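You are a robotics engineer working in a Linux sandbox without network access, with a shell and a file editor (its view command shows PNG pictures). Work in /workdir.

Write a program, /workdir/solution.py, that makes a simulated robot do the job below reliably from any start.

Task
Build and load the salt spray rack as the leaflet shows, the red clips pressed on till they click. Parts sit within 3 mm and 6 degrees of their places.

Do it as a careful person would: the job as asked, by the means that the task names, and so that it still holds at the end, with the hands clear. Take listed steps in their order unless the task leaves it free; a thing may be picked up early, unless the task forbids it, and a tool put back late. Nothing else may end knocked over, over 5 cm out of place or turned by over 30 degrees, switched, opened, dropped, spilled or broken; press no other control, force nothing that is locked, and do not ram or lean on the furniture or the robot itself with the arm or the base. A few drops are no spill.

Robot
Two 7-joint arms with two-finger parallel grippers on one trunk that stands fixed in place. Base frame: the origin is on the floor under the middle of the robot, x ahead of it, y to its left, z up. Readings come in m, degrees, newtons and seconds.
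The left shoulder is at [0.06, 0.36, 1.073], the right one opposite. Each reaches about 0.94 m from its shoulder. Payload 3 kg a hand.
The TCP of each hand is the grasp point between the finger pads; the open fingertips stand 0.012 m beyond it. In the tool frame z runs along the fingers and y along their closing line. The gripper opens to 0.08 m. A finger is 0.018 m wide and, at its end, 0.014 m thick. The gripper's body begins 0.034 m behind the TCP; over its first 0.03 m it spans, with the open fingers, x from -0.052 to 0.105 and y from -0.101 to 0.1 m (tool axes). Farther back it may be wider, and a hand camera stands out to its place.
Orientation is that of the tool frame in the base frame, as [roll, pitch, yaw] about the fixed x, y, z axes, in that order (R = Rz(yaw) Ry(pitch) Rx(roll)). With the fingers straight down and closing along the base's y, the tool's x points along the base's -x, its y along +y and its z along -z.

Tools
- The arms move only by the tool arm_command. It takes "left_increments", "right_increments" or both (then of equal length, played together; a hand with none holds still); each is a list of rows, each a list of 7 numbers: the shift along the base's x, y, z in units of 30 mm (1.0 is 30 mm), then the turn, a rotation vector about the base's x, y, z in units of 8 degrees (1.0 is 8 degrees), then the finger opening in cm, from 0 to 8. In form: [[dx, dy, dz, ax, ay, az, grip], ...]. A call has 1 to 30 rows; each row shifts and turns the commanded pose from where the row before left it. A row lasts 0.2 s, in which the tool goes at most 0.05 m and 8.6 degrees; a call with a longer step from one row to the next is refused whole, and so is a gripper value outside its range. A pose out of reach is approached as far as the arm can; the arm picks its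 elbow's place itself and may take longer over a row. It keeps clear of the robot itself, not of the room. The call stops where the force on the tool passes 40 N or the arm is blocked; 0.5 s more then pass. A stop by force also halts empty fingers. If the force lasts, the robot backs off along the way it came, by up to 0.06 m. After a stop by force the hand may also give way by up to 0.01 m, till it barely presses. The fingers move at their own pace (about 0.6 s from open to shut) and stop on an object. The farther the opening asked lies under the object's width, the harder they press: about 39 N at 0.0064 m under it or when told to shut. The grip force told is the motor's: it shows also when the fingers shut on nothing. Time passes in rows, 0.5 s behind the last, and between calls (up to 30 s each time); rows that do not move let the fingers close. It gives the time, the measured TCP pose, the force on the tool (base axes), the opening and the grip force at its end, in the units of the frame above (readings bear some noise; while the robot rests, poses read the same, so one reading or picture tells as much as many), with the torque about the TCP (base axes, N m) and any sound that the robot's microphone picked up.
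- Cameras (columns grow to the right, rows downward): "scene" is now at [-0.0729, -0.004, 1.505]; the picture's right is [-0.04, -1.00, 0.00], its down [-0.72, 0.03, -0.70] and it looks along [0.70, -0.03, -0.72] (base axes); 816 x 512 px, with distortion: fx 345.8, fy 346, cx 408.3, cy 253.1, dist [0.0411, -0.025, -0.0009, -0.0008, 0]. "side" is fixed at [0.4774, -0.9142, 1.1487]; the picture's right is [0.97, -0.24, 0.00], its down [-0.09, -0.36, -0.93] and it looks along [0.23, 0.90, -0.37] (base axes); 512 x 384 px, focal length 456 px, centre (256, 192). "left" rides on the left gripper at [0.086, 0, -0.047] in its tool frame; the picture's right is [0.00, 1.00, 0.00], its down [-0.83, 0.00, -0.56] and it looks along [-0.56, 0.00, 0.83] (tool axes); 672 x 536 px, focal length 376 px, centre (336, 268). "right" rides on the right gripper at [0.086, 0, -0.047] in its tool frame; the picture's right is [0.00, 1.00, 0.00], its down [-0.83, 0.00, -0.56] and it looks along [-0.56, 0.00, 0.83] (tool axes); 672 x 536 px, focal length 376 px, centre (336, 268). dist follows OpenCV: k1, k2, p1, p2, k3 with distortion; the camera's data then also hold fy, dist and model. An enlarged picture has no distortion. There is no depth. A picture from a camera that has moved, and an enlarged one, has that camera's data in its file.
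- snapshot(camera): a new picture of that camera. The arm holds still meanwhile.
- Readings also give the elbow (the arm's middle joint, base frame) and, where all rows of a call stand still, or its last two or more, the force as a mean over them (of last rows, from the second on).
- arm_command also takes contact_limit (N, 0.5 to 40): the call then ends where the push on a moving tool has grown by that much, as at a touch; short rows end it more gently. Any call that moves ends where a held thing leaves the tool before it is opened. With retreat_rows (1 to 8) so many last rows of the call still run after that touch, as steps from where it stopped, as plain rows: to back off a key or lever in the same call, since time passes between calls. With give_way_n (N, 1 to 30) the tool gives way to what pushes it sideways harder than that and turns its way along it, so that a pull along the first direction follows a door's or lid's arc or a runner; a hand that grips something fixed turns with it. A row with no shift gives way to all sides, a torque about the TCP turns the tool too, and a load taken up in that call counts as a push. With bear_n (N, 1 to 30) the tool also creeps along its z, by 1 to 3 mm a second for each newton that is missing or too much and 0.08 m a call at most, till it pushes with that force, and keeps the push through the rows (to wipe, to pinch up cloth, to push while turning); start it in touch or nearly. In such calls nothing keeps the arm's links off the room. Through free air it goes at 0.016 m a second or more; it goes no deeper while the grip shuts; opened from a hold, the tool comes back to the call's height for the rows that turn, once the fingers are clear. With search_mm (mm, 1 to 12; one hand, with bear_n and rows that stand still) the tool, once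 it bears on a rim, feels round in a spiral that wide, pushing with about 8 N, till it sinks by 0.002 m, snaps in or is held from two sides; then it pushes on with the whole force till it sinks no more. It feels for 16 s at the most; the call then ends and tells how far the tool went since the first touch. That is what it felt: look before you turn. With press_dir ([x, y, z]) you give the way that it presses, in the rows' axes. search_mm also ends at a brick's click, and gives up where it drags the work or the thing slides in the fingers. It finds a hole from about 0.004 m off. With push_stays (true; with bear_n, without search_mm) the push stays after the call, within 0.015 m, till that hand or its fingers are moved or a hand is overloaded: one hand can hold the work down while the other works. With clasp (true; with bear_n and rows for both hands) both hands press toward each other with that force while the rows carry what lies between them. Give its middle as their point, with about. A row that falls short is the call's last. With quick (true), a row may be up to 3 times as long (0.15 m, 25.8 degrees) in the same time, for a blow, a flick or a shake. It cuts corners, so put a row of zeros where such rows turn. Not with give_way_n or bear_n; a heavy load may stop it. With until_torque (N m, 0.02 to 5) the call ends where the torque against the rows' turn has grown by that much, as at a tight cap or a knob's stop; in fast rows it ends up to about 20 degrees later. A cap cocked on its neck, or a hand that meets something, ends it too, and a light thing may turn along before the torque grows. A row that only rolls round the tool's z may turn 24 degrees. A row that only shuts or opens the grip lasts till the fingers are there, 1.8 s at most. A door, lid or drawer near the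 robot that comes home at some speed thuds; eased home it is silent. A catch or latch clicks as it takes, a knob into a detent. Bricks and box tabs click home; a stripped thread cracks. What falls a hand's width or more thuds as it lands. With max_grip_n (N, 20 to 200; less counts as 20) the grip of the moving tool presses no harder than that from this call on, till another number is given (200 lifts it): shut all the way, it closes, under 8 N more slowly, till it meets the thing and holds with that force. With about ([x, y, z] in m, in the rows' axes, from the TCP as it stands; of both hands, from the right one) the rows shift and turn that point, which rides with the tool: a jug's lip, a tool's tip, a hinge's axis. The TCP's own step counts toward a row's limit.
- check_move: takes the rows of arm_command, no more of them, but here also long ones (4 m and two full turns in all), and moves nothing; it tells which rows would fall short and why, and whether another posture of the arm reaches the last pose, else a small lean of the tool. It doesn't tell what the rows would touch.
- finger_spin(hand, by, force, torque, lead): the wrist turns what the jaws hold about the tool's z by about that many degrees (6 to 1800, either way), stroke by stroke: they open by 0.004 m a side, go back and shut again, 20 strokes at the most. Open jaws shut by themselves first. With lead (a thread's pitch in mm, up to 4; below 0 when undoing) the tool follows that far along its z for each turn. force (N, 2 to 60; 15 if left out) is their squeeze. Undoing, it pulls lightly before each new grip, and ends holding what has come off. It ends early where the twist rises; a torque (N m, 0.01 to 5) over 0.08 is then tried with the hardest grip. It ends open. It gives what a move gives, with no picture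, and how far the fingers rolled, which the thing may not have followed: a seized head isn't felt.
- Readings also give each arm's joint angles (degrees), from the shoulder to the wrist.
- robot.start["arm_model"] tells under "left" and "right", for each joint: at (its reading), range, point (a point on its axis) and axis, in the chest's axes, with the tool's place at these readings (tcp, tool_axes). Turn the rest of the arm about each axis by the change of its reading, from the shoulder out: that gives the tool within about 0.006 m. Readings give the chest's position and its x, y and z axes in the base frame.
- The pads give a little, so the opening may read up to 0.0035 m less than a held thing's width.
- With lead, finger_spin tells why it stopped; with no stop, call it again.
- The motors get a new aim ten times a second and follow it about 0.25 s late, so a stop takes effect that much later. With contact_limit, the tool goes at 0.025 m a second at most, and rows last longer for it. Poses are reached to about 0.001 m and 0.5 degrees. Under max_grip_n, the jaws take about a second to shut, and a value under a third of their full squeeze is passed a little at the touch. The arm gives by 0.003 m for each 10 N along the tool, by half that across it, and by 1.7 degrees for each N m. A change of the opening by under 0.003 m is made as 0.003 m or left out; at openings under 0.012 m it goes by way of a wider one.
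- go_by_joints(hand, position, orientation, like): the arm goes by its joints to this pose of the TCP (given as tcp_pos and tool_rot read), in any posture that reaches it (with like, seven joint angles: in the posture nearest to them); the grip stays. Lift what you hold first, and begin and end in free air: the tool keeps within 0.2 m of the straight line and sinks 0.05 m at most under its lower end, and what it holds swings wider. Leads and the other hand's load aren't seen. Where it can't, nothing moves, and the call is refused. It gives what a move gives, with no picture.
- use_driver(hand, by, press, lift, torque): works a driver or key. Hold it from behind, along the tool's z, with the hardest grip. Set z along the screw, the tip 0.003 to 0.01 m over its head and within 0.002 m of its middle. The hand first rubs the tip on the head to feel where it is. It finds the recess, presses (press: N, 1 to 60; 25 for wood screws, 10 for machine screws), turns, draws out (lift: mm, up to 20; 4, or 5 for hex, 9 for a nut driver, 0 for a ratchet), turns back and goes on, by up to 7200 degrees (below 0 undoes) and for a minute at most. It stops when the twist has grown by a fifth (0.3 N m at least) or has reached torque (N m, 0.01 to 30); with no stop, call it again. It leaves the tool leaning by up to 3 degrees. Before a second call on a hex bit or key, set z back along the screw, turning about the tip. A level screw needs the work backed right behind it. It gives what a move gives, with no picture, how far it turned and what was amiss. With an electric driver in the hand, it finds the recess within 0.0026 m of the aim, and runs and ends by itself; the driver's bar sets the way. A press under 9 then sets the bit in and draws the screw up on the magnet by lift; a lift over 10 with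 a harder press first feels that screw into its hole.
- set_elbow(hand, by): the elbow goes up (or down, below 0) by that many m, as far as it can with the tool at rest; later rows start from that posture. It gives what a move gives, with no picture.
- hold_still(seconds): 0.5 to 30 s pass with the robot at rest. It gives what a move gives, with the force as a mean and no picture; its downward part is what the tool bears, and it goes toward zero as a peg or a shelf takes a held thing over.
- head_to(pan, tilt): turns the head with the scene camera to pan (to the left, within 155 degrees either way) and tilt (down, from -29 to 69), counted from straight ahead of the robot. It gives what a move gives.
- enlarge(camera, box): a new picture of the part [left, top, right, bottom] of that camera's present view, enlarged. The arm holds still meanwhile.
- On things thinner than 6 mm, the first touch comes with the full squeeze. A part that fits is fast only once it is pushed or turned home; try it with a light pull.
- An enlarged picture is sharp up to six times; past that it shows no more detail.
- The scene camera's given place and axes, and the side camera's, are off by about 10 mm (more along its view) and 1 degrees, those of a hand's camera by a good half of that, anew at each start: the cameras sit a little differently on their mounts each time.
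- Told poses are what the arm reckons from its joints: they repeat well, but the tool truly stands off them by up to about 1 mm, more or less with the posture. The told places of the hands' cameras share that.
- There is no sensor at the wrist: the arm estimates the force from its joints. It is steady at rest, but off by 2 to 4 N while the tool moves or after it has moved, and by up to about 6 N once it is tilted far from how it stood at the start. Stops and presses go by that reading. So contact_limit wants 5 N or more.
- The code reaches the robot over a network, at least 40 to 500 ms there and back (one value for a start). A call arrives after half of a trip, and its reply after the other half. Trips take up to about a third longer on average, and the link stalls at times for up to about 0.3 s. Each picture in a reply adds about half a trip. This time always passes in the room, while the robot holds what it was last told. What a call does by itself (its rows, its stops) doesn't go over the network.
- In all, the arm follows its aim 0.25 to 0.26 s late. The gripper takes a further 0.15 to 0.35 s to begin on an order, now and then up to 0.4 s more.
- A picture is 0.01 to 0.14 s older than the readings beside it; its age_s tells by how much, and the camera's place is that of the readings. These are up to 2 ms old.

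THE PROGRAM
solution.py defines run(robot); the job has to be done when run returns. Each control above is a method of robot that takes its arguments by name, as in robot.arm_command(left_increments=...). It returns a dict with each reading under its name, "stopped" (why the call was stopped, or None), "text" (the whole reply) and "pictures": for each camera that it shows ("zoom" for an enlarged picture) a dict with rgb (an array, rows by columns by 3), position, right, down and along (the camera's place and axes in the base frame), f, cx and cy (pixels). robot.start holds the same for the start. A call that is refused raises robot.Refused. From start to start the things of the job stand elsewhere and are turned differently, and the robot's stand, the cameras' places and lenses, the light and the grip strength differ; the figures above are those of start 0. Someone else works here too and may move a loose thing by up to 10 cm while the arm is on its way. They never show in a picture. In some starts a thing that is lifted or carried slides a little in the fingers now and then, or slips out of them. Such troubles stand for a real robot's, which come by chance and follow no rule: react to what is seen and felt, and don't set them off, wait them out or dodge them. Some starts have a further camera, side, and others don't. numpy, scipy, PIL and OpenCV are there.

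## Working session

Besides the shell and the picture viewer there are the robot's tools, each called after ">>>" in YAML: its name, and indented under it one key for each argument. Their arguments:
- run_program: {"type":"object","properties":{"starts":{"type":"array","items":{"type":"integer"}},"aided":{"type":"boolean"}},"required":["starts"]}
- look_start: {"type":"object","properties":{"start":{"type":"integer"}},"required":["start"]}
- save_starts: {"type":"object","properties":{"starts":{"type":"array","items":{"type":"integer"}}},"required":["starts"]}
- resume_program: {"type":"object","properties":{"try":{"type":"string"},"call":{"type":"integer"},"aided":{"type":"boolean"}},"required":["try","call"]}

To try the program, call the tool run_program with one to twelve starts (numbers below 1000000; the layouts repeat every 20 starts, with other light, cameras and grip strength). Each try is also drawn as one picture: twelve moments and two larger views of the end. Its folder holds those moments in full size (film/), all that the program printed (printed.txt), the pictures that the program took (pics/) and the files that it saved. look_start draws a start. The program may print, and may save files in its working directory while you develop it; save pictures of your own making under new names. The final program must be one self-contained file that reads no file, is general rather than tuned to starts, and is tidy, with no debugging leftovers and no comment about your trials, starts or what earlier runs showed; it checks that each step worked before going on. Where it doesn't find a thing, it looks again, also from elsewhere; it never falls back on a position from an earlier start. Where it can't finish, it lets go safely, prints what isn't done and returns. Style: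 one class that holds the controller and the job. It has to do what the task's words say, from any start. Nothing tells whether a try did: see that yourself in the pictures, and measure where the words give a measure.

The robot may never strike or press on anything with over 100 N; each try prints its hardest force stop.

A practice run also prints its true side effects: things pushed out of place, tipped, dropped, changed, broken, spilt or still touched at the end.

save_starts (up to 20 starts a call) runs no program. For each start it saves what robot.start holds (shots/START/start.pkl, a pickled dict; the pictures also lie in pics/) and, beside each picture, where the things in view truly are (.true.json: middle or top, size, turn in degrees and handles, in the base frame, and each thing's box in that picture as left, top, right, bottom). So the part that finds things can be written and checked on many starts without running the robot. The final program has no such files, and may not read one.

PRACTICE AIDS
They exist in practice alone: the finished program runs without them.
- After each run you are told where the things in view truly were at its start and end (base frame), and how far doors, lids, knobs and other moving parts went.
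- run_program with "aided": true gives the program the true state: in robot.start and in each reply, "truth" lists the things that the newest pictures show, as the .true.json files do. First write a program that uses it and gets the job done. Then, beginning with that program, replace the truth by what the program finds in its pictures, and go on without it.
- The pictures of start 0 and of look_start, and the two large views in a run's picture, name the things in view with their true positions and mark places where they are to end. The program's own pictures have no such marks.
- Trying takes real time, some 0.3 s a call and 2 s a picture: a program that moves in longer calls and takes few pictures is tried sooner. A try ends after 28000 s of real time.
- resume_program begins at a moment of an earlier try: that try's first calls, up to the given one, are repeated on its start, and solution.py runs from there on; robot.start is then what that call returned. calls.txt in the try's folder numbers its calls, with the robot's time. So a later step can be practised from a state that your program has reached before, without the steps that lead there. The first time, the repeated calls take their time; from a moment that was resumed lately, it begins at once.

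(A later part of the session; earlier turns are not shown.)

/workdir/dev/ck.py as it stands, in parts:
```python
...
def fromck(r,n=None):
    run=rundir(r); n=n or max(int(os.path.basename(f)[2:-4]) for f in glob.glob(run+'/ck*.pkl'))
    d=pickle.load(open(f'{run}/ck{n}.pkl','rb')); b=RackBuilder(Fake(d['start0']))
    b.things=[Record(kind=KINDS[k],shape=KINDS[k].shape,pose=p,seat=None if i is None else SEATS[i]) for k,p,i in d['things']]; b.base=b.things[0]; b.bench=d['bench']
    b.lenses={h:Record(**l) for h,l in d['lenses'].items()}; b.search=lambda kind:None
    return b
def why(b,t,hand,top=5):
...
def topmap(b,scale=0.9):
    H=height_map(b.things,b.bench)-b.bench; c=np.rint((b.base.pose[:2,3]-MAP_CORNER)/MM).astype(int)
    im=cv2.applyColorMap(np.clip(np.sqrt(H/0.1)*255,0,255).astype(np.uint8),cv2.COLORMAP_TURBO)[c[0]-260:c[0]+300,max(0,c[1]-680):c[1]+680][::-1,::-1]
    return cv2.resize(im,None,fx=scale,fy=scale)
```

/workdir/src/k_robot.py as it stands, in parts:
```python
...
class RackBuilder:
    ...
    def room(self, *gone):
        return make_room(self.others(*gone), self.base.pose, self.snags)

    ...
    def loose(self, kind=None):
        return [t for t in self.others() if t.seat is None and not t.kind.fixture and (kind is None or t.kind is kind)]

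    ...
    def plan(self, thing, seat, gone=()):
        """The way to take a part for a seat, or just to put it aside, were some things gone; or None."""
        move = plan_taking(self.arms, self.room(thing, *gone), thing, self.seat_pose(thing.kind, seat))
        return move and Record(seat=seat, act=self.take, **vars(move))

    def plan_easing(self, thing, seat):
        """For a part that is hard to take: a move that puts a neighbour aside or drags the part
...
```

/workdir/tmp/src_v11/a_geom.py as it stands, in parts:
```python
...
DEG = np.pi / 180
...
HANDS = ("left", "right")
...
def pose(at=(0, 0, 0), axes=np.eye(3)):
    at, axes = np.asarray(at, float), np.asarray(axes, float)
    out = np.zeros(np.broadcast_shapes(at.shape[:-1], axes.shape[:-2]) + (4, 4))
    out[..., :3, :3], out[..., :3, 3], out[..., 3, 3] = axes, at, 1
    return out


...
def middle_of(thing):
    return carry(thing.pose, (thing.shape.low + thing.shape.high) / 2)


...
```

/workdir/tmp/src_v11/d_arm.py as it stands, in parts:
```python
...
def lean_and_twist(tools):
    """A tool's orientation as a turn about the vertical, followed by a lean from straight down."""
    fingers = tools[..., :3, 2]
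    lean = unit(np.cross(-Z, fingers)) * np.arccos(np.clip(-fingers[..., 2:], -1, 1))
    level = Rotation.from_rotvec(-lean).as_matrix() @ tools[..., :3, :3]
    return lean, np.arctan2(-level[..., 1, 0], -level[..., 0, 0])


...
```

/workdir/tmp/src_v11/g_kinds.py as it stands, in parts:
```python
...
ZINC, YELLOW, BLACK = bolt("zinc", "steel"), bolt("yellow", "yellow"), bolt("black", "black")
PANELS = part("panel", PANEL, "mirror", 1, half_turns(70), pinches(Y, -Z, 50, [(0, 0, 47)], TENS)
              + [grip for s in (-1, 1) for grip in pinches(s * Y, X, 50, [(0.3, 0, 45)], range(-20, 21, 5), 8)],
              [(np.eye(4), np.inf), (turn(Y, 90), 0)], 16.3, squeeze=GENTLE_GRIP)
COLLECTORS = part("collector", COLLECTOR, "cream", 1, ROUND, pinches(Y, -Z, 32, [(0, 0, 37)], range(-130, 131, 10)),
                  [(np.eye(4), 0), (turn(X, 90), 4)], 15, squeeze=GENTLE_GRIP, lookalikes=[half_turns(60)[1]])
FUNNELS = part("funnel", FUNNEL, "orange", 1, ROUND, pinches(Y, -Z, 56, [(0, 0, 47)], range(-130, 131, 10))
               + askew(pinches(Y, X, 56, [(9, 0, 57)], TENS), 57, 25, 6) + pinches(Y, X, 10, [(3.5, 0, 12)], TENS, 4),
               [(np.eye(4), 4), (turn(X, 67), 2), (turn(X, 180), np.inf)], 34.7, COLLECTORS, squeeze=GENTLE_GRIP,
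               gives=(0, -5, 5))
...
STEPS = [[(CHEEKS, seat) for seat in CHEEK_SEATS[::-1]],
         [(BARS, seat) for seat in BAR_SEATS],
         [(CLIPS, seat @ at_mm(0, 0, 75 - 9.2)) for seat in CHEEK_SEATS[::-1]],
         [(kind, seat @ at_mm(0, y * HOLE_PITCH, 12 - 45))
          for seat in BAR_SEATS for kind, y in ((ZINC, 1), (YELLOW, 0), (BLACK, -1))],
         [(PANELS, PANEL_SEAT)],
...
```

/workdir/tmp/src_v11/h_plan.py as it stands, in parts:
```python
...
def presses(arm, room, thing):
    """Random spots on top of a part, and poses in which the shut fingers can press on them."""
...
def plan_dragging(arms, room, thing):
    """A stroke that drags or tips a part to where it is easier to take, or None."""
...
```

```bash
cd /workdir; cat src/g_kinds.py; cat dev/ck.py; cat dev/tail_dev.py
```

```text
# ---------------------------------------------------------------------------------------------
# Kinds of things: how they look, how they can lie, how they can be held, and where they belong
# ---------------------------------------------------------------------------------------------

PAD = pose(3 * MM * Z)
UPRIGHT = np.eye(4)[None]
GENTLE_GRIP, FULL_GRIP = 20, 200
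HEAD_WIDTH = 18


def pinches(closing, toward, width, spots, leans, cost=0, opening=np.inf):
    """Grips that close along one axis of a part and come from another, leaning by some degrees.
    The pads' foremost corner gets to one of the spots. Each is a tool pose, a width, a cost and,
    where only one will do, an opening."""
    square = pose(axes=np.array([np.cross(closing, toward), closing, toward]).T)
    return [(pose((np.array(spot) - toward * 9 * (np.cos(lean * DEG) + abs(np.sin(lean * DEG)))) * MM)
             @ square @ turn(Y, lean) @ inverse(PAD), width * MM, cost, opening * MM)
            for spot in spots for lean in leans]


def askew(grips, height, angle, cost):
    """Some grips across a rim at a height, with the closing line out of the rim's plane."""
    return [(at_mm(0, 0, height) @ turn(X, side * angle) @ at_mm(0, 0, -height) @ tool, width, cost, opening)
            for tool, width, _, opening in grips for side in (-1, 1)]


def half_turns(height):
    return np.r_[UPRIGHT, at_mm(0, 0, height / 2) @ turn(np.eye(3), 180) @ at_mm(0, 0, -height / 2)]


def fixture(name, form, colour, sure, blocks_view=True):
    """A thing that stays where it is. sure: the likeness from which on a find is not in doubt."""
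    return Record(name=name, shape=form, colour=colour, count=1, rests=UPRIGHT, fixture=True, sure=sure,
                  blocks_view=blocks_view)


def part(name, form, colour, count, twins, grips, rests, depth, host=None, drop=1.5, squeeze=FULL_GRIP,
         gives=(0,), lookalikes=(), perches=()):
    """twins: the turns that leave it looking the same. rests: the ways it can lie, each with the
    cost of putting it down so. depth: how far it goes into its seat. host: the kind of part that
    the seat is in. drop: how far it may slide down there by itself. squeeze: the hardest grip it
    takes. gives: by how many degrees the closing line may slope, as the part yields to the grip.
    lookalikes: poses that it is easily mistaken for. perches: poses in which it can hang over its seat."""
    tools, widths, costs, openings = map(np.array, zip(*grips))
    return Record(name=name, shape=form, colour=colour, count=count, fixture=False, blocks_view=True,
                  twins=twins, grips=Record(tools=tools, widths=widths, costs=costs, openings=openings),
                  rests=np.array([r for r, _ in rests]), rest_costs=[c for _, c in rests],
                  depth=depth * MM, host=host, drop=drop * MM, squeeze=squeeze,
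                  gives=np.array(gives), lookalikes=lookalikes, perches=perches)


def bolt(finish, colour):
    on_shank = [grip for x, y, _ in np.swapaxes(turn(Z, range(0, 60, 10))[:, :3, :3], 1, 2)
                for grip in pinches(y, x, 11.8, [4.5 * x + 29 * Z], range(-60, 61, 10), 2)]
    return part(finish + " bolt", BOLT, colour, 2, turn(Z, np.arange(0, 360, 60)),
                pinches(Y, -Z, HEAD_WIDTH, [(0, 0, 42)], range(-50, 51, 5)) + on_shank,
                [(np.eye(4), 6), (turn(X, 86), 1), (turn(X, 180), np.inf)], 45, BARS, drop=34)


TENS = range(-60, 61, 10)
YIELDS = [0, -4, 4, -8, 8, -12, 12]
TWOFOLD, ROUND = turn(Z, [0, 180]), turn(Z, np.arange(0, 360, 15))

RACK_BASE = fixture("base", BASE, "grey", 1, blocks_view=False)
BOARDS = [fixture("specimen board", SPECIMEN_BOARD, "wood", 1.33, blocks_view=False),
          fixture("frame board", FRAME_BOARD, "wood", 1.13, blocks_view=False)]
CLUTTER = [fixture("leaflet", LEAFLET, "cream", 1.26), fixture("tub", TUB, "cream", 1.03),
           fixture("rag", RAG, "yellow", 0.9)]

CHEEKS = part("cheek", CHEEK, "blue", 2, TWOFOLD,
              pinches(Y, -Z, 8, [(0, 0, 46)], TENS) + pinches(Y, -Z, 8, [(-30, 0, 40), (30, 0, 40)], TENS, 1)
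              + [grip for s in (-1, 1) for grip in
                 pinches(s * X, Y, 35, [(0, 3.3, 72)], s * np.array([-45, -30, 40, 50, 60]), 4, 38)
                 + pinches(s * X, Y, 35, [(0, 3.3, 73.6)], s * np.array([0, 30]), 4, 38)
                 + pinches(s * Z, Y, 75, [(0, 3.3, 37.5)], range(-45, 46, 15), 2, 80)],
              [(np.eye(4), 3), (turn(X, 90), 0)], 17, lookalikes=[at_mm(0, 0, 6), at_mm(0, 0, -6)])
BARS = part("bar", BAR, "white", 2, half_turns(12),
            [grip for y in (0, -25, 25, -45, 45, -68, 68, -94, 94)
             for grip in pinches(X, -Z, 26, [(0, y, 1.5)], range(-50, 51, 10), (y / 45) ** 2 + 8 * (abs(y) > 80))],
            [(np.eye(4), 0), (turn(Y, 90), np.inf)], 12, CHEEKS, drop=5,
            gives=YIELDS + [-18, 18, -24, 24, -30, 30],
            lookalikes=[at_mm(0, y, 0) for y in (-20, -10, 10, 20)],
            perches=[at_mm(0, 0, 12), *(at_mm(0, 0, 6) @ turn(X, [-4, 4]))])
CLIPS = part("clip", CLIP, "red", 2, TWOFOLD,
             pinches(Y, -Z, 15.6, [(0, 0, 4)], range(-60, 61, 5))
             + pinches(Y, -Z, 15.6, [(-8, 0, 4), (8, 0, 4)], (-45, -40, 40, 45), 0.5)
             + pinches(Y, -Z, 15.6, [(-27, 0, 10.5), (27, 0, 10.5)], TENS, 5)
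             + pinches(Y, Z, 15.6, [(x, 0, 18.3) for x in (-27, 0, 27)], TENS)
             + pinches(Y, Z, 15.6, [(0, 0, 12), (0, 0, 7)], (-20, 0, 20), 2)
             + [grip for closing in (Z, -Z) for y, cost in ((6.3, 0), (1, 2))
                for grip in pinches(closing, Y, 10.6, [(-27, y, 14.5), (27, y, 14.5)], TENS, cost)],
             [(np.eye(4), 1), (turn(X, 90), 0), (turn(X, 180), 0), (turn(Y, 90), 2)], 9.2, CHEEKS, gives=YIELDS)
ZINC, YELLOW, BLACK = bolt("zinc", "steel"), bolt("yellow", "yellow"), bolt("black", "black")
PANELS = part("panel", PANEL, "mirror", 1, half_turns(70), pinches(Y, -Z, 50, [(0, 0, 47)], TENS)
              + [grip for s in (-1, 1) for grip in pinches(s * Y, X, 50, [(0.3, 0, 45)], range(-20, 21, 5), 8)],
              [(np.eye(4), np.inf), (turn(Y, 90), 0)], 16.3, squeeze=GENTLE_GRIP)
COLLECTORS = part("collector", COLLECTOR, "cream", 1, ROUND, pinches(Y, -Z, 32, [(0, 0, 37)], range(-130, 131, 10)),
                  [(np.eye(4), 0), (turn(X, 90), 4)], 15, squeeze=GENTLE_GRIP, lookalikes=[half_turns(60)[1]])
FUNNELS = part("funnel", FUNNEL, "orange", 1, ROUND, pinches(Y, -Z, 56, [(0, 0, 47)], range(-130, 131, 10))
               + askew(pinches(Y, X, 56, [(9, 0, 57)], TENS), 57, 25, 6) + pinches(Y, X, 10, [(3.5, 0, 12)], TENS, 4),
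               [(np.eye(4), 4), (turn(X, 67), 2), (turn(X, 180), np.inf)], 34.7, COLLECTORS, squeeze=GENTLE_GRIP,
               gives=(0, -5, 5))
FRAME_PARTS = [CHEEKS, BARS, CLIPS]
PARTS = FRAME_PARTS + [FUNNELS, PANELS, COLLECTORS, YELLOW, BLACK, ZINC]

# The leaflet's steps: for each, the kinds of part and their seats on the base.
BAR_SEATS = [at_mm(28 + x, 0, PLATE + 63) for x in (NOTCH, -NOTCH)]
STEPS = [[(CHEEKS, seat) for seat in CHEEK_SEATS[::-1]],
         [(BARS, seat) for seat in BAR_SEATS],
         [(CLIPS, seat @ at_mm(0, 0, 75 - 9.2)) for seat in CHEEK_SEATS[::-1]],
         [(kind, seat @ at_mm(0, y * HOLE_PITCH, 12 - 45))
          for seat in BAR_SEATS for kind, y in ((ZINC, 1), (YELLOW, 0), (BLACK, -1))],
         [(PANELS, PANEL_SEAT)],
         [(COLLECTORS, COLLECTOR_SEAT)],
         [(FUNNELS, COLLECTOR_SEAT @ at_mm(0, 0, 60 - 34.7))]]

# Where the boards keep their parts.
HOMES = [(CHEEKS, FRAME_BOARD, at_mm(-65, y, 8)) for y in (20, 85)] + [(PANELS, SPECIMEN_BOARD, at_mm(35, -68, 8))]
from p1 import *
from ov import rundir, KINDS, getview
SEATS=[s for step in STEPS for _,s in step]
def fromck(r,n=None):
    run=rundir(r); n=n or max(int(os.path.basename(f)[2:-4]) for f in glob.glob(run+'/ck*.pkl'))
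    d=pickle.load(open(f'{run}/ck{n}.pkl','rb')); b=RackBuilder(Fake(d['start0']))
    b.things=[Record(kind=KINDS[k],shape=KINDS[k].shape,pose=p,seat=None if i is None else SEATS[i]) for k,p,i in d['things']]; b.base=b.things[0]; b.bench=d['bench']
    b.lenses={h:Record(**l) for h,l in d['lenses'].items()}; b.search=lambda kind:None
    return b
def why(b,t,hand,top=5):
    k=t.kind; room=b.room(t); arm=b.arms[hand]
    tools,costs=ways(k,k.grips,k.gives,t.pose[2,:3])
    lean=np.arccos(np.clip(-(t.pose@tools)[...,2,2],-1,1))/DEG
    tw,gi,gr=np.nonzero(lean<68); T=tools[tw,gi,gr]; s0=' %s %s at %s up %s: lean ok %d'%(hand,k.name,np.round(t.pose[:3,3],3),np.round(t.pose[2,:3],2),len(T))
    if not len(T): print(s0); return
    j,s=solve_arm(arm,t.pose@T); ok=np.isfinite(s); s0+=' reach ok %d'%ok.sum()
    tw,gi,gr,T,s,j=tw[ok],gi[ok],gr[ok],T[ok],s[ok],j[ok]
    op=least_openings(k.shape,t.pose[:3,:3],T,k.grips.widths[gr]); ok=np.isfinite(op); print(s0,' own ok',ok.sum())
    tw,gi,gr,T,s,op,j=tw[ok],gi[ok],gr[ok],T[ok],s[ok],op[ok],j[ok]
    if not len(T): return
    nd,_=lift_needed(room,t.pose@T,op); spare=headroom(room.wide, wrist_points(arm, j))
    for i in np.argsort(nd)[:top]: print('  need %.1f op %.0f give %s grip at %s lean %.0f strain %.1f spare %.0f'%(nd[i]*1000,op[i]*1000,k.gives[gi[i]],np.round((T[i]@PAD)[:3,3]*1000),lean[tw[i],gi[i],gr[i]],s[i],spare[i]*1000))
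    o=rate_taking(arm,room,t); print('  finite',np.isfinite(o.cost).sum(),len(o.cost),np.round(np.sort(o.cost)[:5],1))
def near(b,name,xy): return min([t for t in b.things if t.kind.name==name],key=lambda t:norm(t.pose[:2,3]-xy))
def topmap(b,scale=0.9):
    H=height_map(b.things,b.bench)-b.bench; c=np.rint((b.base.pose[:2,3]-MAP_CORNER)/MM).astype(int)
    im=cv2.applyColorMap(np.clip(np.sqrt(H/0.1)*255,0,255).astype(np.uint8),cv2.COLORMAP_TURBO)[c[0]-260:c[0]+300,max(0,c[1]-680):c[1]+680][::-1,::-1]
    return cv2.resize(im,None,fx=scale,fy=scale)
import pickle, time, os, json, traceback
CFG=json.load(open('/workdir/tmp/cfg.json'))
KINDS={k.name:k for k in BOARDS+CLUTTER+PARTS+[RACK_BASE]}
SEATS=[s for step in STEPS for _,s in step]
LOG=open('log.txt','w')
def log(*a,show=False):
    print(*a,file=LOG,flush=True)
    if show: print(*a)
def fmt(d): return '%s %s'%(np.round(d[:3]*1000,1),np.round(d[3:]/DEG,1))
class Wrap:
    def __init__(s,robot,n=0): s.r=robot; s.n=n; s.start=robot.start; s.Refused=robot.Refused; s.pic=None; s.truth=None
    def __getattr__(s,name):
        f=getattr(s.r,name)
        def call(**k):
            r=f(**k); s.n+=1
            if r.get('truth'): s.truth=r['truth']
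            if name=='enlarge': s.pic=r['pictures']['zoom']
            else:
                h='left' if 'left_increments' in k or k.get('hand')=='left' else 'right'
                extra=[l for l in r['text'].split('\n') if not l.startswith(('left_','right_','left ','right ','time','chest','head'))]
                log('  #%d %.0fs %s %s n=%d %s'%(s.n,r['time'],name[:5],h[0],len(k.get(h+'_increments',[])),{a:b for a,b in k.items() if 'incre' not in a} or ''),'pos',r[h+'_tcp_pos'],'F',r[h+'_wrist_force'],'op',r[h+'_opening'],'gf',r[h+'_grasp_force'],'j',np.round(r[h+'_joint angles']).astype(int).tolist(),'|',(r['stopped'] or '')[:110],r.get('heard',''),' '.join(e for e in extra if 'stop' not in e and 'heard' not in e)[:300])
            return r
        return call
class Dev(RackBuilder):
    def snap(s):
        return dict(things=[(t.kind.name,t.pose,None if t.seat is None else [i for i,q in enumerate(SEATS) if q is t.seat][0]) for t in s.things if hasattr(t,'kind')],
            lenses={h:dict(vars(l)) for h,l in s.lenses.items()},offsets=dict(s.offsets),jaws=dict(s.jaws),working=s.working,bench=s.bench,sizes=s.sizes,last_seen=dict(s.last_seen),
            homes=s.homes,held=s.held and s.held.pose,n=s.robot.n,start0=s.start0)
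    def unsnap(s,d):
        s.things=[Record(kind=KINDS[n],shape=KINDS[n].shape,pose=p,seat=None if i is None else SEATS[i]) for n,p,i in d['things']]; s.base=s.things[0]
        s.lenses={h:Record(**l) for h,l in d['lenses'].items()}
        for k in('offsets','jaws','working','bench','sizes','last_seen'): setattr(s,k,d[k])
        s.homes=d.get('homes') or {b.kind.name:middle_of(b) for b in s.boards()}
    def checkpoint(s):
        pickle.dump(s.snap(),open('ck%d.pkl'%s.robot.n,'wb')); log('CHECKPOINT',s.robot.n)
    def look(s,hand,points=None):
        v=super().look(hand,points); v.n=s.robot.n
        d=s.snap(); d.pop('start0'); pic=dict(s.robot.pic); rgb=pic.pop('rgb')
        cv2.imwrite('v%d.png'%v.n,rgb[...,::-1])
        pickle.dump(dict(d,pic=pic,hand=hand,fingers=[f.pose for f in v.fingers],truth=s.robot.truth),open('v%d.pkl'%v.n,'wb'))
        log('  #%d look %s off %s'%(v.n,hand[0],fmt(s.offsets[hand])))
        return v
    def note(s,what,*a):
        if what=='recheck':
            if a[3]<0.6 or a[0].kind.fixture: log('   recheck %s share %.2f moved %s'%(a[0].kind.name,a[3],fmt(between(a[0].pose,a[2]))))
        elif what in('confirm','held','base','host','sits'):
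            t,v,where,share=a[:4]; ref=a[4] if len(a)>4 else t.pose; c=pose((t.shape.low+t.shape.high)/2)
            log('   %s %s share %.2f moved %s'%(what,t.kind.name,share,fmt(between(ref@c,where@c))))
            pickle.dump((what,t.kind.name,where),open('v%d.fits'%v.n,'ab'))
        elif what in('take','put'):
            m=a[0]
            if what=='take' and m.act.__name__=='drag':
                log('DRAG',m.hand[0],m.thing.kind.name,'cost %.0f'%m.cost,np.round(m.tool[:3,3],3),np.round(m.stroke*1000),'l%.0f'%(norm(lean_and_twist(m.tool)[0])/DEG)); return
            log(what.upper(),m and '%s %s cost %.1f lean %.0f give %s lift %.1f open %.0f at %s'%(getattr(m,'hand',''),m.thing.kind.name if what=='take' else 'seat' if m.seated else 'park',m.cost,norm(lean_and_twist(m.tool)[0])/DEG,m.give,m.lift*1000,m.opening*1000,np.round(m.tool[:3,3],3)))
        elif what=='crossed':
            if a[1]>0.003: log('   crossed miss %.0f mm'%(a[1]*1000),show=a[1]>0.008)
        elif what=='inserted': log('   inserted short %.1f miss %s'%(a[0]*1000,fmt(a[1])))
        else: log(what.upper(),'#%d'%s.robot.n,*a,show=True)
    luck=None; carrying=False
    def put(s):
        s.carrying=True
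        try: super().put()
        finally: s.carrying=False
    def cross(s,hand,goal,opening=None):
        if s.luck is None: s.luck=np.random.default_rng(int(abs(s.start0['left_tcp_pos'][0])*1e4+s.lenses['left'].f*100)+CFG.get('seed',0)); s.drops={}
        if s.held and s.carrying:
            name=s.held.thing.kind.name; s.carrying=False
            if s.luck.random()<CFG.get('drop',{}).get(name.split()[-1],0)*0.5**s.drops.get(name,0):
                s.drops[name]=s.drops.get(name,0)+1
                route=s.route(hand,goal,0); k=int(s.luck.random()*len(route))
                rows=s.line(s.tool(hand),route[0],0.03)+[p for a,b in zip(route[:k],route[1:k+1]) for p in s.line(a,b,0.04)]
                s.drive(hand,rows+rows[-1:]); s.set_jaws(hand,min(0.08,s.opening(hand)+0.008)); s.drive(hand,[s.tool(hand)]*2); s.set_jaws(hand,0)
                log('DROPPED',name,np.round(s.tool(hand)[:3,3],3),'op',s.opening(hand),show=True)
                raise Setback('test drop')
        return super().cross(hand,goal,opening)
    def survey(s):
        if s.base is None:
            super().survey(); log('survey done, missing',[k.name for k in KINDS.values() if s.missing(k)],show=True)
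    def choose(s,seats):
        s.checkpoint()
        if len(s.seated())>=CFG.get('stop',99): raise Stuck('stop')
        return super().choose(seats)
    def do_step(s,step):
        if [i for i,q in enumerate(STEPS) if q is step][0] not in CFG.get('skip',[]): super().do_step(step)
    def inspect(s):
        s.checkpoint()
        return super().inspect() or bool(CFG.get('skip'))
def run(robot):
    t0=time.time()
    ck=CFG.get('resume') and 'arm_model' not in robot.start or CFG.get('force')
    if ck:
        d=pickle.load(open(CFG['resume'],'rb')); w=Wrap(robot,d['n']); w.start=d['start0']
        b=Dev(w); b.start0=d['start0']; b.unsnap(d); b.homes={k:v+np.array(CFG.get('homes',{}).get(k,0)) for k,v in b.homes.items()}; b.state=robot.start if 'left_tcp_pos' in robot.start else w.hold_still(seconds=0.5)
    else:
        b=Dev(Wrap(robot)); b.start0={k:v for k,v in robot.start.items() if k!='pictures'}
        b.start0['pictures']={k:dict(rgb=np.zeros(p['rgb'].shape[:2]+(0,)),f=p['f']) for k,p in robot.start['pictures'].items()}
    try: b.build()
    except Stuck as e: log('STUCK',e,show=True)
    except Exception: log(traceback.format_exc(),show=True)
    b.finish()
    if b.doubts: log(b.doubts,show=True)
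    log('seated %d of 15, calls %d, sim %.0f s, real %.0f s'%(sum(t.seat is not None for t in b.things if hasattr(t,'seat')),b.robot.n,b.state['time'],time.time()-t0),show=True)
```

```bash
cd /workdir/dev; export OMP_NUM_THREADS=1; cat > t55.py <<'EOF'
from ck import *
import time
b=fromck('037_start148',306)
for t in b.things:
    if t.seat is None: print(t.kind.name,np.round(middle_of(t),3),np.round(t.pose[2,:3],2), np.round(t.pose[:3,2],2))
for t in b.loose(BLACK):
    for h in HANDS: why(b,t,h)
    seat=STEPS[3][2][1]
    t0=time.time(); m=b.plan(t,seat); print('plan',m and m.cost,time.time()-t0)
    m=b.plan_easing(t,seat); print('ease',m and (m.act.__name__,m.thing.kind.name,m.cost),time.time()-t0)
    for h in HANDS:
        sp,to=presses(b.arms[h],b.room(t),t); print(h,len(sp))
cv2.imwrite('/workdir/tmp/a.png',topmap(b))
EOF
python t55.py; grep -n "CHECKPOINT\|SETBACK\|TAKE\|PUT\|STUCK" ../runs/037_start148/log.txt | tail -30; ls ../runs/037_start148 | head -30
```

```text
base [ 0.74  -0.002  0.758] [-0. -0.  1.] [0. 0. 1.]
specimen board [ 0.7   -0.262  0.756] [-0. -0.  1.] [0. 0. 1.]
frame board [0.684 0.271 0.75 ] [-0. -0.  1.] [0. 0. 1.]
leaflet [ 1.052 -0.039  0.87 ] [-0. -0.  1.] [0. 0. 1.]
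tub [ 1.013 -0.489  0.809] [-0. -0.  1.] [0. 0. 1.]
rag [0.892 0.571 0.771] [ 0. -0.  1.] [-0.  0.  1.]
funnel [ 0.786 -0.231  0.779] [-0.  0.  1.] [ 0. -0.  1.]
panel [ 0.735 -0.329  0.782] [0.   0.03 1.  ] [-0.   -0.03  1.  ]
collector [ 0.73  -0.155  0.778] [-0. -0.  1.] [0. 0. 1.]
black bolt [ 0.775 -0.141  0.748] [0.8  0.58 0.16] [-0.98 -0.07  0.16]
 left black bolt at [ 0.801 -0.139  0.744] up [0.8  0.58 0.16]: lean ok 181 reach ok 40  own ok 40
  need 75.7 op 20 give 0 grip at [ 7.  4. 29.] lean 51 strain 5.3 spare 85
  need 77.8 op 20 give 0 grip at [ 6.  5. 29.] lean 41 strain 3.2 spare 81
  need 78.1 op 50 give 0 grip at [ 0.  0. 54.] lean 65 strain 4.8 spare 66
  need 78.1 op 50 give 0 grip at [ 0.  0. 54.] lean 65 strain 4.8 spare 66
  need 80.4 op 35 give 0 grip at [ 0.  0. 55.] lean 49 strain 1.5 spare 50
  finite 0 0 []
 right black bolt at [ 0.801 -0.139  0.744] up [0.8  0.58 0.16]: lean ok 181 reach ok 84  own ok 82
  need 48.4 op 20 give 0 grip at [ 5.  3. 29.] lean 6 strain 0.0 spare 98
  need 51.1 op 20 give 0 grip at [ 6.  4. 29.] lean 12 strain 0.0 spare 116
  need 52.6 op 24 give 0 grip at [ 8.  3. 29.] lean 34 strain 0.1 spare 58
  need 52.8 op 24 give 0 grip at [ 6.  2. 29.] lean 16 strain 0.1 spare 111
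  need 53.2 op 24 give 0 grip at [ 7.  2. 29.] lean 19 strain 0.1 spare 112
  finite 0 0 []
plan None 0.18250727653503418
ease None 0.6620800495147705
left 0
right 0
232:TAKE left clip cost 21.1 lean 40 give 0 lift 0.0 open 24 at [0.519 0.276 0.755]
242:PUT  park cost 16.5 lean 51 give 0 lift 0.0 open 24 at [0.695 0.427 0.811]
251:CHECKPOINT 174
252:TAKE left clip cost 4.5 lean 50 give 0 lift 0.0 open 24 at [0.695 0.412 0.783]
262:PUT  seat cost 1.8 lean 40 give 0 lift 0.0 open 24 at [0.766 0.086 0.837]
277:CHECKPOINT 190
278:TAKE left zinc bolt cost 3.7 lean 30 give 0 lift 0.0 open 26 at [ 0.55  -0.315  0.796]
288:PUT  seat cost 3.3 lean 32 give 0 lift 5.2 open 26 at [0.793 0.052 0.844]
303:CHECKPOINT 205
304:TAKE left yellow bolt cost 2.2 lean 10 give 0 lift 0.0 open 26 at [ 0.55  -0.182  0.794]
314:PUT  seat cost 2.3 lean 10 give 0 lift 4.0 open 26 at [0.794 0.    0.843]
329:CHECKPOINT 220
330:TAKE right black bolt cost 2.3 lean 15 give 0 lift 0.0 open 26 at [ 0.79  -0.336  0.804]
342:PUT  seat cost 2.2 lean 15 give 0 lift 4.1 open 26 at [ 0.794 -0.05   0.843]
344:SETBACK #230 the hand was stopped on its way
346:CHECKPOINT 231
357:TAKE right black bolt cost 2.4 lean 15 give 0 lift 0.0 open 26 at [ 0.681 -0.241  0.804]
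367:PUT  seat cost 3.8 lean 15 give 0 lift 4.3 open 26 at [ 0.793 -0.051  0.843]
382:CHECKPOINT 252
383:TAKE right yellow bolt cost 30.6 lean 24 give 0 lift 2.1 open 24 at [ 0.653 -0.14   0.763]
393:PUT  park cost 22.5 lean 18 give 0 lift 0.0 open 20 at [ 0.65  -0.464  0.76 ]
396:SETBACK #261 the hand was stopped on its way
398:CHECKPOINT 262
406:TAKE right zinc bolt cost 3.5 lean 15 give 0 lift 0.0 open 26 at [ 0.637 -0.345  0.804]
415:PUT  seat cost 4.0 lean 15 give 0 lift 14.4 open 26 at [0.741 0.048 0.854]
431:CHECKPOINT 283
432:TAKE right yellow bolt cost 12.9 lean 46 give 0 lift 0.0 open 20 at [ 0.65  -0.456  0.757]
443:PUT  seat cost 6.9 lean 40 give 0 lift 29.5 open 29 at [ 0.734 -0.007  0.845]
466:CHECKPOINT 306
467:STUCK no black bolt can be found and taken
calls.txt
ck115.pkl
ck130.pkl
ck143.pkl
ck160.pkl
ck174.pkl
ck190.pkl
ck205.pkl
ck220.pkl
ck231.pkl
ck252.pkl
ck262.pkl
ck283.pkl
ck306.pkl
ck39.pkl
ck57.pkl
ck73.pkl
ck80.pkl
ck93.pkl
film
film.png
log.txt
pics
printed.txt
solution.py
v10.pkl
v10.png
v102.fits
v102.pkl
v102.png/workdir/dev/ck.py:27: RuntimeWarning: invalid value encountered in sqrt
  im=cv2.applyColorMap(np.clip(np.sqrt(H/0.1)*255,0,255).astype(np.uint8),cv2.COLORMAP_TURBO)[c[0]-260:c[0]+300,max(0,c[1]-680):c[1]+680][::-1,::-1]
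/workdir/dev/ck.py:27: RuntimeWarning: invalid value encountered in cast
  im=cv2.applyColorMap(np.clip(np.sqrt(H/0.1)*255,0,255).astype(np.uint8),cv2.COLORMAP_TURBO)[c[0]-260:c[0]+300,max(0,c[1]-680):c[1]+680][::-1,::-1]
```

View /workdir/tmp/a.png

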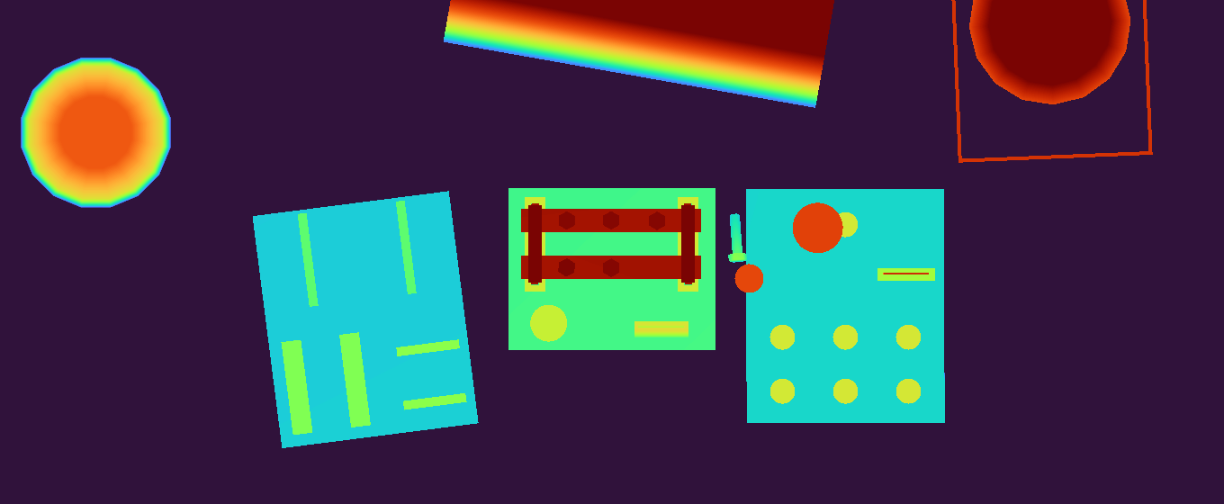

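```bash
cd /workdir; sed -n 328,400p runs/037_start148/log.txt | cut -c1-330; cat runs/037_start148/printed.txt
```

```text
   sits yellow bolt share 0.81 moved [ 0.   0.4 -0. ] [-0.2  0.3  0. ]
CHECKPOINT 220
TAKE right black bolt cost 2.3 lean 15 give 0 lift 0.0 open 26 at [ 0.79  -0.336  0.804]
  #221 501s arm_c l n=24  pos [0.4195, 0.4491, 1.072] F [0.7, -0.8, 1.3] op 0.0263 gf 0.1 j [-59, -42, 40, 148, 27, 68, -97] |   
  #222 503s go_by r n=0 {'hand': 'right', 'position': [0.6299999999999999, -0.3601, 1.013], 'orientation': [180.0, 0.0, 120.00000000000001], 'like': [0.004101783081265833, 7.226871230296144, 0.00028815981190422876, 118.31333997269572, 0.005540706719650709, 54.46256602108374, 59.998147372844116]} pos [0.6301, -0.3596, 1.0126] F [
  #223 506s arm_c r n=12  pos [0.7894, -0.3357, 0.8776] F [-2.3, 0.5, 0.0] op 0.0259 gf 0.1 j [2, 39, 0, 95, -12, 33, 37] |   
  #224 508s arm_c r n=6  pos [0.7907, -0.3356, 0.8343] F [-0.6, -1.1, 0.5] op 0.0259 gf 0.0 j [3, 44, 0, 94, -13, 29, 38] |   
  #225 look r off [-0.3 -0.8 -0.2] [-0.   0.1  0. ]
   confirm black bolt share 0.89 moved [ 0.7 -0.7  0.4] [ 0.1 -0.1 -1. ]
  #226 510s arm_c r n=8 {'contact_limit': 7} pos [0.7906, -0.3364, 0.8041] F [-0.5, 0.8, 0.2] op 0.0259 gf 0.0 j [3, 47, -1, 92, -13, 28, 39] |   
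  #227 511s arm_c r n=1 {'max_grip_n': 200} pos [0.7906, -0.3365, 0.8041] F [-0.5, 0.5, 0.2] op 0.0173 gf 35.4 j [3, 47, -1, 92, -13, 28, 39] |   
  #228 514s arm_c r n=10  pos [0.791, -0.3364, 0.8536] F [-0.6, -0.8, -0.9] op 0.0173 gf 34.5 j [3, 42, -1, 94, -12, 32, 38] |   
  #229 look r off [-0.4 -0.7 -0.2] [-0.1  0.1 -0.1]
   held black bolt share 0.87 moved [0.  0.1 0.4] [ 0.4  0.1 -0.2]
PUT  seat cost 2.2 lean 15 give 0 lift 4.1 open 26 at [ 0.794 -0.05   0.843]
  #230 517s arm_c r n=17  pos [0.7931, -0.1296, 0.9125] F [-0.9, -0.1, -0.1] op 0.0 gf 27.1 j [0, 46, 23, 80, -15, 46, -13] | stopped in row 12 (right hand): the held thing left the tool; the commanded pose is now the measured one thud 
SETBACK #230 the hand was stopped on its way
  #231 518s arm_c r n=5  pos [0.7936, -0.1294, 0.9427] F [-2.1, 0.6, -0.8] op 0.0 gf 27.1 j [0, 44, 23, 79, -14, 50, -13] |   
CHECKPOINT 231
  #232 522s arm_c r n=15  pos [0.8254, -0.1931, 0.9326] F [-1.3, 0.9, -0.4] op 0.0796 gf 0.0 j [-4, 59, 31, 52, -26, 75, -97] |   
  #233 look r off [-0.4 -0.7  0.1] [-0.  0. -0.]
  #234 526s arm_c r n=15  pos [0.7301, -0.1635, 0.9335] F [0.2, -0.2, -0.4] op 0.0796 gf 0.1 j [-1, 35, 20, 92, -14, 53, -3] |   
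  #235 look r off [-0.5 -0.7 -0.1] [-0.1  0.   0. ]
  #236 530s arm_c r n=15  pos [0.759, -0.0654, 0.9317] F [-1.8, -1.0, 0.3] op 0.0796 gf 0.0 j [21, 47, 3, 68, -5, 65, 88] |   
  #237 look r off [-0.2 -0.8  0. ] [ 0.  0. -0.]
   recheck specimen board share 0.83 moved [-0.1 -0.9  0.6] [-0.   0.   0.1]
   recheck frame board share 0.69 moved [ 0.6 -1.4 -0. ] [-0.   0.  -0.3]
   recheck funnel share 0.56 moved [-0.4 -0.6  0.4] [-0.  -0.  -0.1]
   recheck collector share 0.24 moved [0.1 1.9 0. ] [-0. -0.  0.]
TAKE right black bolt cost 2.4 lean 15 give 0 lift 0.0 open 26 at [ 0.681 -0.241  0.804]
  #238 536s arm_c r n=17  pos [0.6814, -0.2399, 0.8408] F [-1.0, -0.3, -0.7] op 0.0256 gf 0.1 j [-15, 33, 24, 118, -18, 19, -13] |   
  #239 537s arm_c r n=3  pos [0.6813, -0.2395, 0.8332] F [-1.3, 0.1, -1.2] op 0.0256 gf 0.0 j [-15, 34, 24, 118, -18, 18, -14] |   
  #240 look r off [-0.5 -1.3  0.2] [-0. -0.  0.]
   confirm black bolt share 0.92 moved [ 0.7 -0.2  0.4] [-0.1  0.3  0.9]
  #241 540s arm_c r n=8 {'contact_limit': 7} pos [0.6813, -0.2394, 0.8035] F [-2.4, 0.2, -0.3] op 0.0256 gf 0.0 j [-13, 38, 21, 117, -20, 15, -13] |   
  #242 541s arm_c r n=1 {'max_grip_n': 200} pos [0.6813, -0.2394, 0.8034] F [-2.4, 0.1, -0.5] op 0.0173 gf 35.0 j [-13, 38, 22, 117, -20, 16, -14] |   
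  #243 543s arm_c r n=10  pos [0.6813, -0.24, 0.8537] F [-2.2, -1.0, -0.2] op 0.0173 gf 35.0 j [-16, 31, 26, 119, -17, 20, -16] |   
  #244 look r off [-0.6 -1.2 -0.1] [-0.   0.1 -0.1]
   held black bolt share 0.87 moved [0.1 0.  0.1] [ 0.1 -0.1 -0.2]
PUT  seat cost 3.8 lean 15 give 0 lift 4.3 open 26 at [ 0.793 -0.051  0.843]
  #245 546s arm_c r n=11  pos [0.7952, -0.0493, 0.914] F [-0.4, -0.5, -0.9] op 0.0173 gf 34.6 j [1, 55, 32, 69, -20, 51, -31] |   
  #246 548s arm_c r n=4  pos [0.7933, -0.0495, 0.8954] F [-0.4, 1.1, -1.3] op 0.0173 gf 34.9 j [1, 56, 31, 69, -20, 49, -31] |   
  #247 look r off [-0.6 -0.6 -0.1] [-0.   0.1  0. ]
   held black bolt share 0.88 moved [-0.   0.   0.1] [ 0.1 -0.1 -0. ]
   base base share 0.82 moved [ 0.4 -1.7  0.5] [-0.  -0.   0.1]
   host bar share 0.94 moved [ 0.2 -0.2  0. ] [0.1 0.  0.1]
  #248 549s arm_c r n=5  pos [0.7963, -0.0517, 0.8886] F [-1.0, 1.0, -0.7] op 0.0173 gf 34.9 j [1, 57, 31, 69, -20, 49, -31] |   
  #249 554s arm_c r n=20 {'contact_limit': 10} pos [0.7946, -0.0519, 0.843] F [-0.1, 0.5, -0.5] op 0.0173 gf 35.2 j [2, 61, 30, 68, -21, 46, -32] |   
   inserted short -0.4 miss [0.2 0.  0.4] [-0.2 -0.3 -0.1]
  #250 556s arm_c r n=1  pos [0.7946, -0.0519, 0.843] F [-0.2, 0.3, 0.1] op 0.0263 gf 0.1 j [2, 61, 30, 68, -21, 46, -31] |   
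  #251 557s arm_c r n=4  pos [0.7942, -0.0518, 0.8726] F [-0.5, 0.1, -0.5] op 0.0263 gf 0.0 j [1, 58, 30, 69, -20, 48, -31] |   
  #252 look r off [-0.4 -0.7  0.1] [-0.1  0.1 -0. ]
   base base share 0.79 moved [-0.4 -0.   0.2] [-0. -0. -0.]
   sits black bolt share 0.79 moved [-0.3 -0.3 -0.1] [ 0.3 -0.4 -0.6]
CHECKPOINT 252
TAKE right yellow bolt cost 30.6 lean 24 give 0 lift 2.1 open 24 at [ 0.653 -0.14   0.763]
  #253 562s arm_c r n=10  pos [0.6529, -0.1385, 0.8515] F [0.3, 0.4, -1.0] op 0.023 gf 0.1 j [-3, 31, 19, 120, -53, 11, -34] |   
  #254 564s arm_c r n=7  pos [0.6541, -0.1399, 0.7977] F [-0.6, 0.0, -0.5] op 0.023 gf 0.1 j [5, 38, 10, 116, -60, 6, -25] |   
  #255 look r off [-0.4 -0.8  0.2] [-0.1  0.1 -0. ]
   confirm yellow bolt share 0.84 moved [ 0.1 -0.4  0.2] [0.5 0.2 0.1]
  #256 567s arm_c r n=9 {'contact_limit': 7} pos [0.6534, -0.1389, 0.7631] F [0.5, -0.2, -0.5] op 0.023 gf 0.1 j [9, 42, 5, 113, -64, 2, -20] |   
  #257 568s arm_c r n=1 {'max_grip_n': 200} pos [0.6535, -0.1389, 0.7631] F [0.4, -0.2, -0.5] op 0.0104 gf 34.9 j [9, 42, 5, 113, -64, 2, -20] |   
  #258 571s arm_c r n=10  pos [0.6535, -0.139, 0.8132] F [-2.0, 0.4, -1.2] op 0.0104 gf 35.5 j [2, 36, 13, 118, -58, 7, -28] |   
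  #259 look r off [-0.3 -0.7 -0. ] [-0.  0.  0.]
   held yellow bolt share 0.79 moved [-0.2 -0.1  0.5] [-2.1  0.  -0.3]
PUT  park cost 22.5 lean 18 give 0 lift 0.0 open 20 at [ 0.65  -0.464  0.76 ]
  #260 578s arm_c r n=21  pos [0.6504, -0.464, 0.8275] F [-0.4, -0.8, -0.9] op 0.0104 gf 35.1 j [-20, 28, 9, 128, -5, 6, 23] |   
  #261 580s arm_c r n=6  pos [0.6515, -0.4635, 0.7844] F [-0.9, 0.3, 0.2] op 0.0 gf 25.1 j [-19, 35, 8, 126, -5, 2, 22] | stopped in row 4 (right hand): the held thing left the tool; the commanded pose is now the measured one  
SETBACK #261 the hand was stopped on its way
  #262 581s arm_c r n=5  pos [0.651, -0.4634, 0.815] F [-1.2, -0.3, -0.3] op 0.0 gf 25.7 j [-20, 30, 9, 128, -4, 5, 22] |   
CHECKPOINT 262
  #263 584s arm_c r n=9  pos [0.6011, -0.4123, 0.9329] F [-0.9, -0.8, -0.1] op 0.0796 gf 0.0 j [-13, 10, 8, 129, -4, 40, 43] |   
  #264 look r off [-0.2 -1.3 -0.2] [0. 0. 0.]
survey done, missing []
SETBACK #79 the bar did not come up
SETBACK #92 the bar did not come up
SETBACK #230 the hand was stopped on its way
SETBACK #261 the hand was stopped on its way
STUCK no black bolt can be found and taken
seated 11 of 15, calls 308, sim 677 s, real 965 s
```

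```bash
cd /workdir/dev; export OMP_NUM_THREADS=1; cat > t55.py <<'EOF'
from ck import *
import time
b=fromck('037_start148',306)
t=b.loose(BLACK)[0]; seat=STEPS[3][5][1]
N={k.name:b.loose(k)[0] for k in (COLLECTORS,FUNNELS,PANELS)}
for gone in (['collector'],['funnel'],['collector','funnel'],['collector','funnel','panel']):
    g=[N[n] for n in gone]; t0=time.time()
    m=b.plan(t,seat,g); room=b.room(t,*g)
    print(gone,'plan',m and m.cost,[len(presses(b.arms[h],room,t)[0]) for h in HANDS])
    m=plan_dragging(b.arms,room,t); print('   drag',m and (m.hand,m.cost,np.round(m.stroke,3),np.round(lean_and_twist(m.tool)[0]/DEG)),time.time()-t0)
for n,x in N.items():
    m=b.plan(x,None); print(n,m and m.cost)
EOF
python t55.py; cat ../src/e_relief.py; grep -n "PALM_POINTS\|def finger_points" -A6 ../src/b_shapes.py ../src/d_arm.py | head -60
```

```text
['collector'] plan None [0, 1]
   drag ('right', np.float64(195.96668802741135), array([-0.029,  0.006,  0.   ]), array([ 27., -33.,   0.])) 2.3018062114715576
['funnel'] plan None [0, 3]
   drag ('right', np.float64(194.26128290593175), array([0.018, 0.01 , 0.   ]), array([35.,  7., -0.])) 2.7639541625976562
['collector', 'funnel'] plan None [0, 45]
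   drag ('right', np.float64(119.31974487564845), array([0.071, 0.014, 0.   ]), array([37., -4.,  0.])) 6.819554090499878
['collector', 'funnel', 'panel'] plan None [0, 37]
   drag ('right', np.float64(118.33396332698769), array([0.073, 0.007, 0.   ]), array([ 37., -15.,   0.])) 7.275459289550781
collector 6.764785555992864
funnel 10.756361489967077
panel None


# ---------------------------------------------------------------------------------------------
# Room to move: the bench as a map of heights, in cells of 1 mm
# ---------------------------------------------------------------------------------------------

MAP_CORNER, MAP_SIZE = np.array([0.3, -0.8]), np.array([1000, 1600])


def height_map(things, bench):
    heights = np.full(MAP_SIZE, bench, np.float32)
    for thing in things:
        for piece in thing.shape.pieces:
            ends = (carry(thing.pose, piece.faces.reshape(-1, 3))[:, :2] - MAP_CORNER) / MM
            low, high = np.clip([ends.min(0), ends.max(0) + 2], 0, MAP_SIZE).astype(int)
            x, y = np.ix_(*(MAP_CORNER[k] + np.arange(low[k], high[k]) * MM for k in (0, 1)))
            normals = piece.normals @ thing.pose[:3, :3].T
            top, bottom = np.inf, -np.inf
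            for (a, b, c), offset in zip(normals, piece.offsets - normals @ thing.pose[:3, 3]):
                z = -(a * x + b * y + offset) / (c if abs(c) > 1e-6 else 1e-6)
                top, bottom = (np.minimum(top, z), bottom) if c >= -1e-6 else (top, np.maximum(bottom, z))
            patch = heights[low[0]:high[0], low[1]:high[1]]
            np.maximum(patch, np.where(top >= bottom, top, bench), out=patch, casting="unsafe")
    return heights


def widened(heights, mm):
    """The map with everything on it grown sideways."""
    corner = round(mm * 0.29)
    square, diamond = 2 * (mm - 2 * corner) + 1, cv2.getStructuringElement(cv2.MORPH_CROSS, (3, 3))
    heights = cv2.dilate(heights, np.ones((square, square), np.uint8))
    return cv2.dilate(heights, diamond, iterations=2 * corner) if corner else heights


def ground(heights, points):
    cells = np.clip(np.rint((points[..., :2] - MAP_CORNER) / MM).astype(int), 0, MAP_SIZE - 1)
    return heights[cells[..., 0], cells[..., 1]]


def headroom(heights, points):
    """How far each set of points could sink before it meets something."""
    return (points[..., 2] - ground(heights, points)).min(-1)


def sparse(points, spacing):
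    """One of the points from each cube of a grid."""
    return points[np.unique(np.rint(points / spacing), axis=0, return_index=True)[1]]


FINGER_POINTS = np.r_[box(18, (0, 14.5), (12, -6)) * MM, sparse(FINGER.edges.at, 6 * MM)]
PALM_POINTS = np.r_[PALM.corners, sparse(np.r_[PALM.edges.at, PALM.skin], 22 * MM)]
JOINT_POINTS = lathe([(60, 0), (48, -36), (25, -55)], 10) * MM


def finger_points(openings):
    points = FINGER_POINTS + np.multiply.outer(openings, Y / 2)[..., None, :]
    return np.concatenate([points, points * (1, -1, 1)], -2)


def wrist_points(arm, joints):
    """Points on the underside of the wrist and of the forearm next to it."""
    points = forward(arm, joints)[1]
    middles = np.stack([points[:, 5], 0.75 * points[:, 5] + 0.25 * points[:, 3]], 1)
    return (middles[:, :, None] + JOINT_POINTS).reshape(len(joints), 2 * len(JOINT_POINTS), 3)
```

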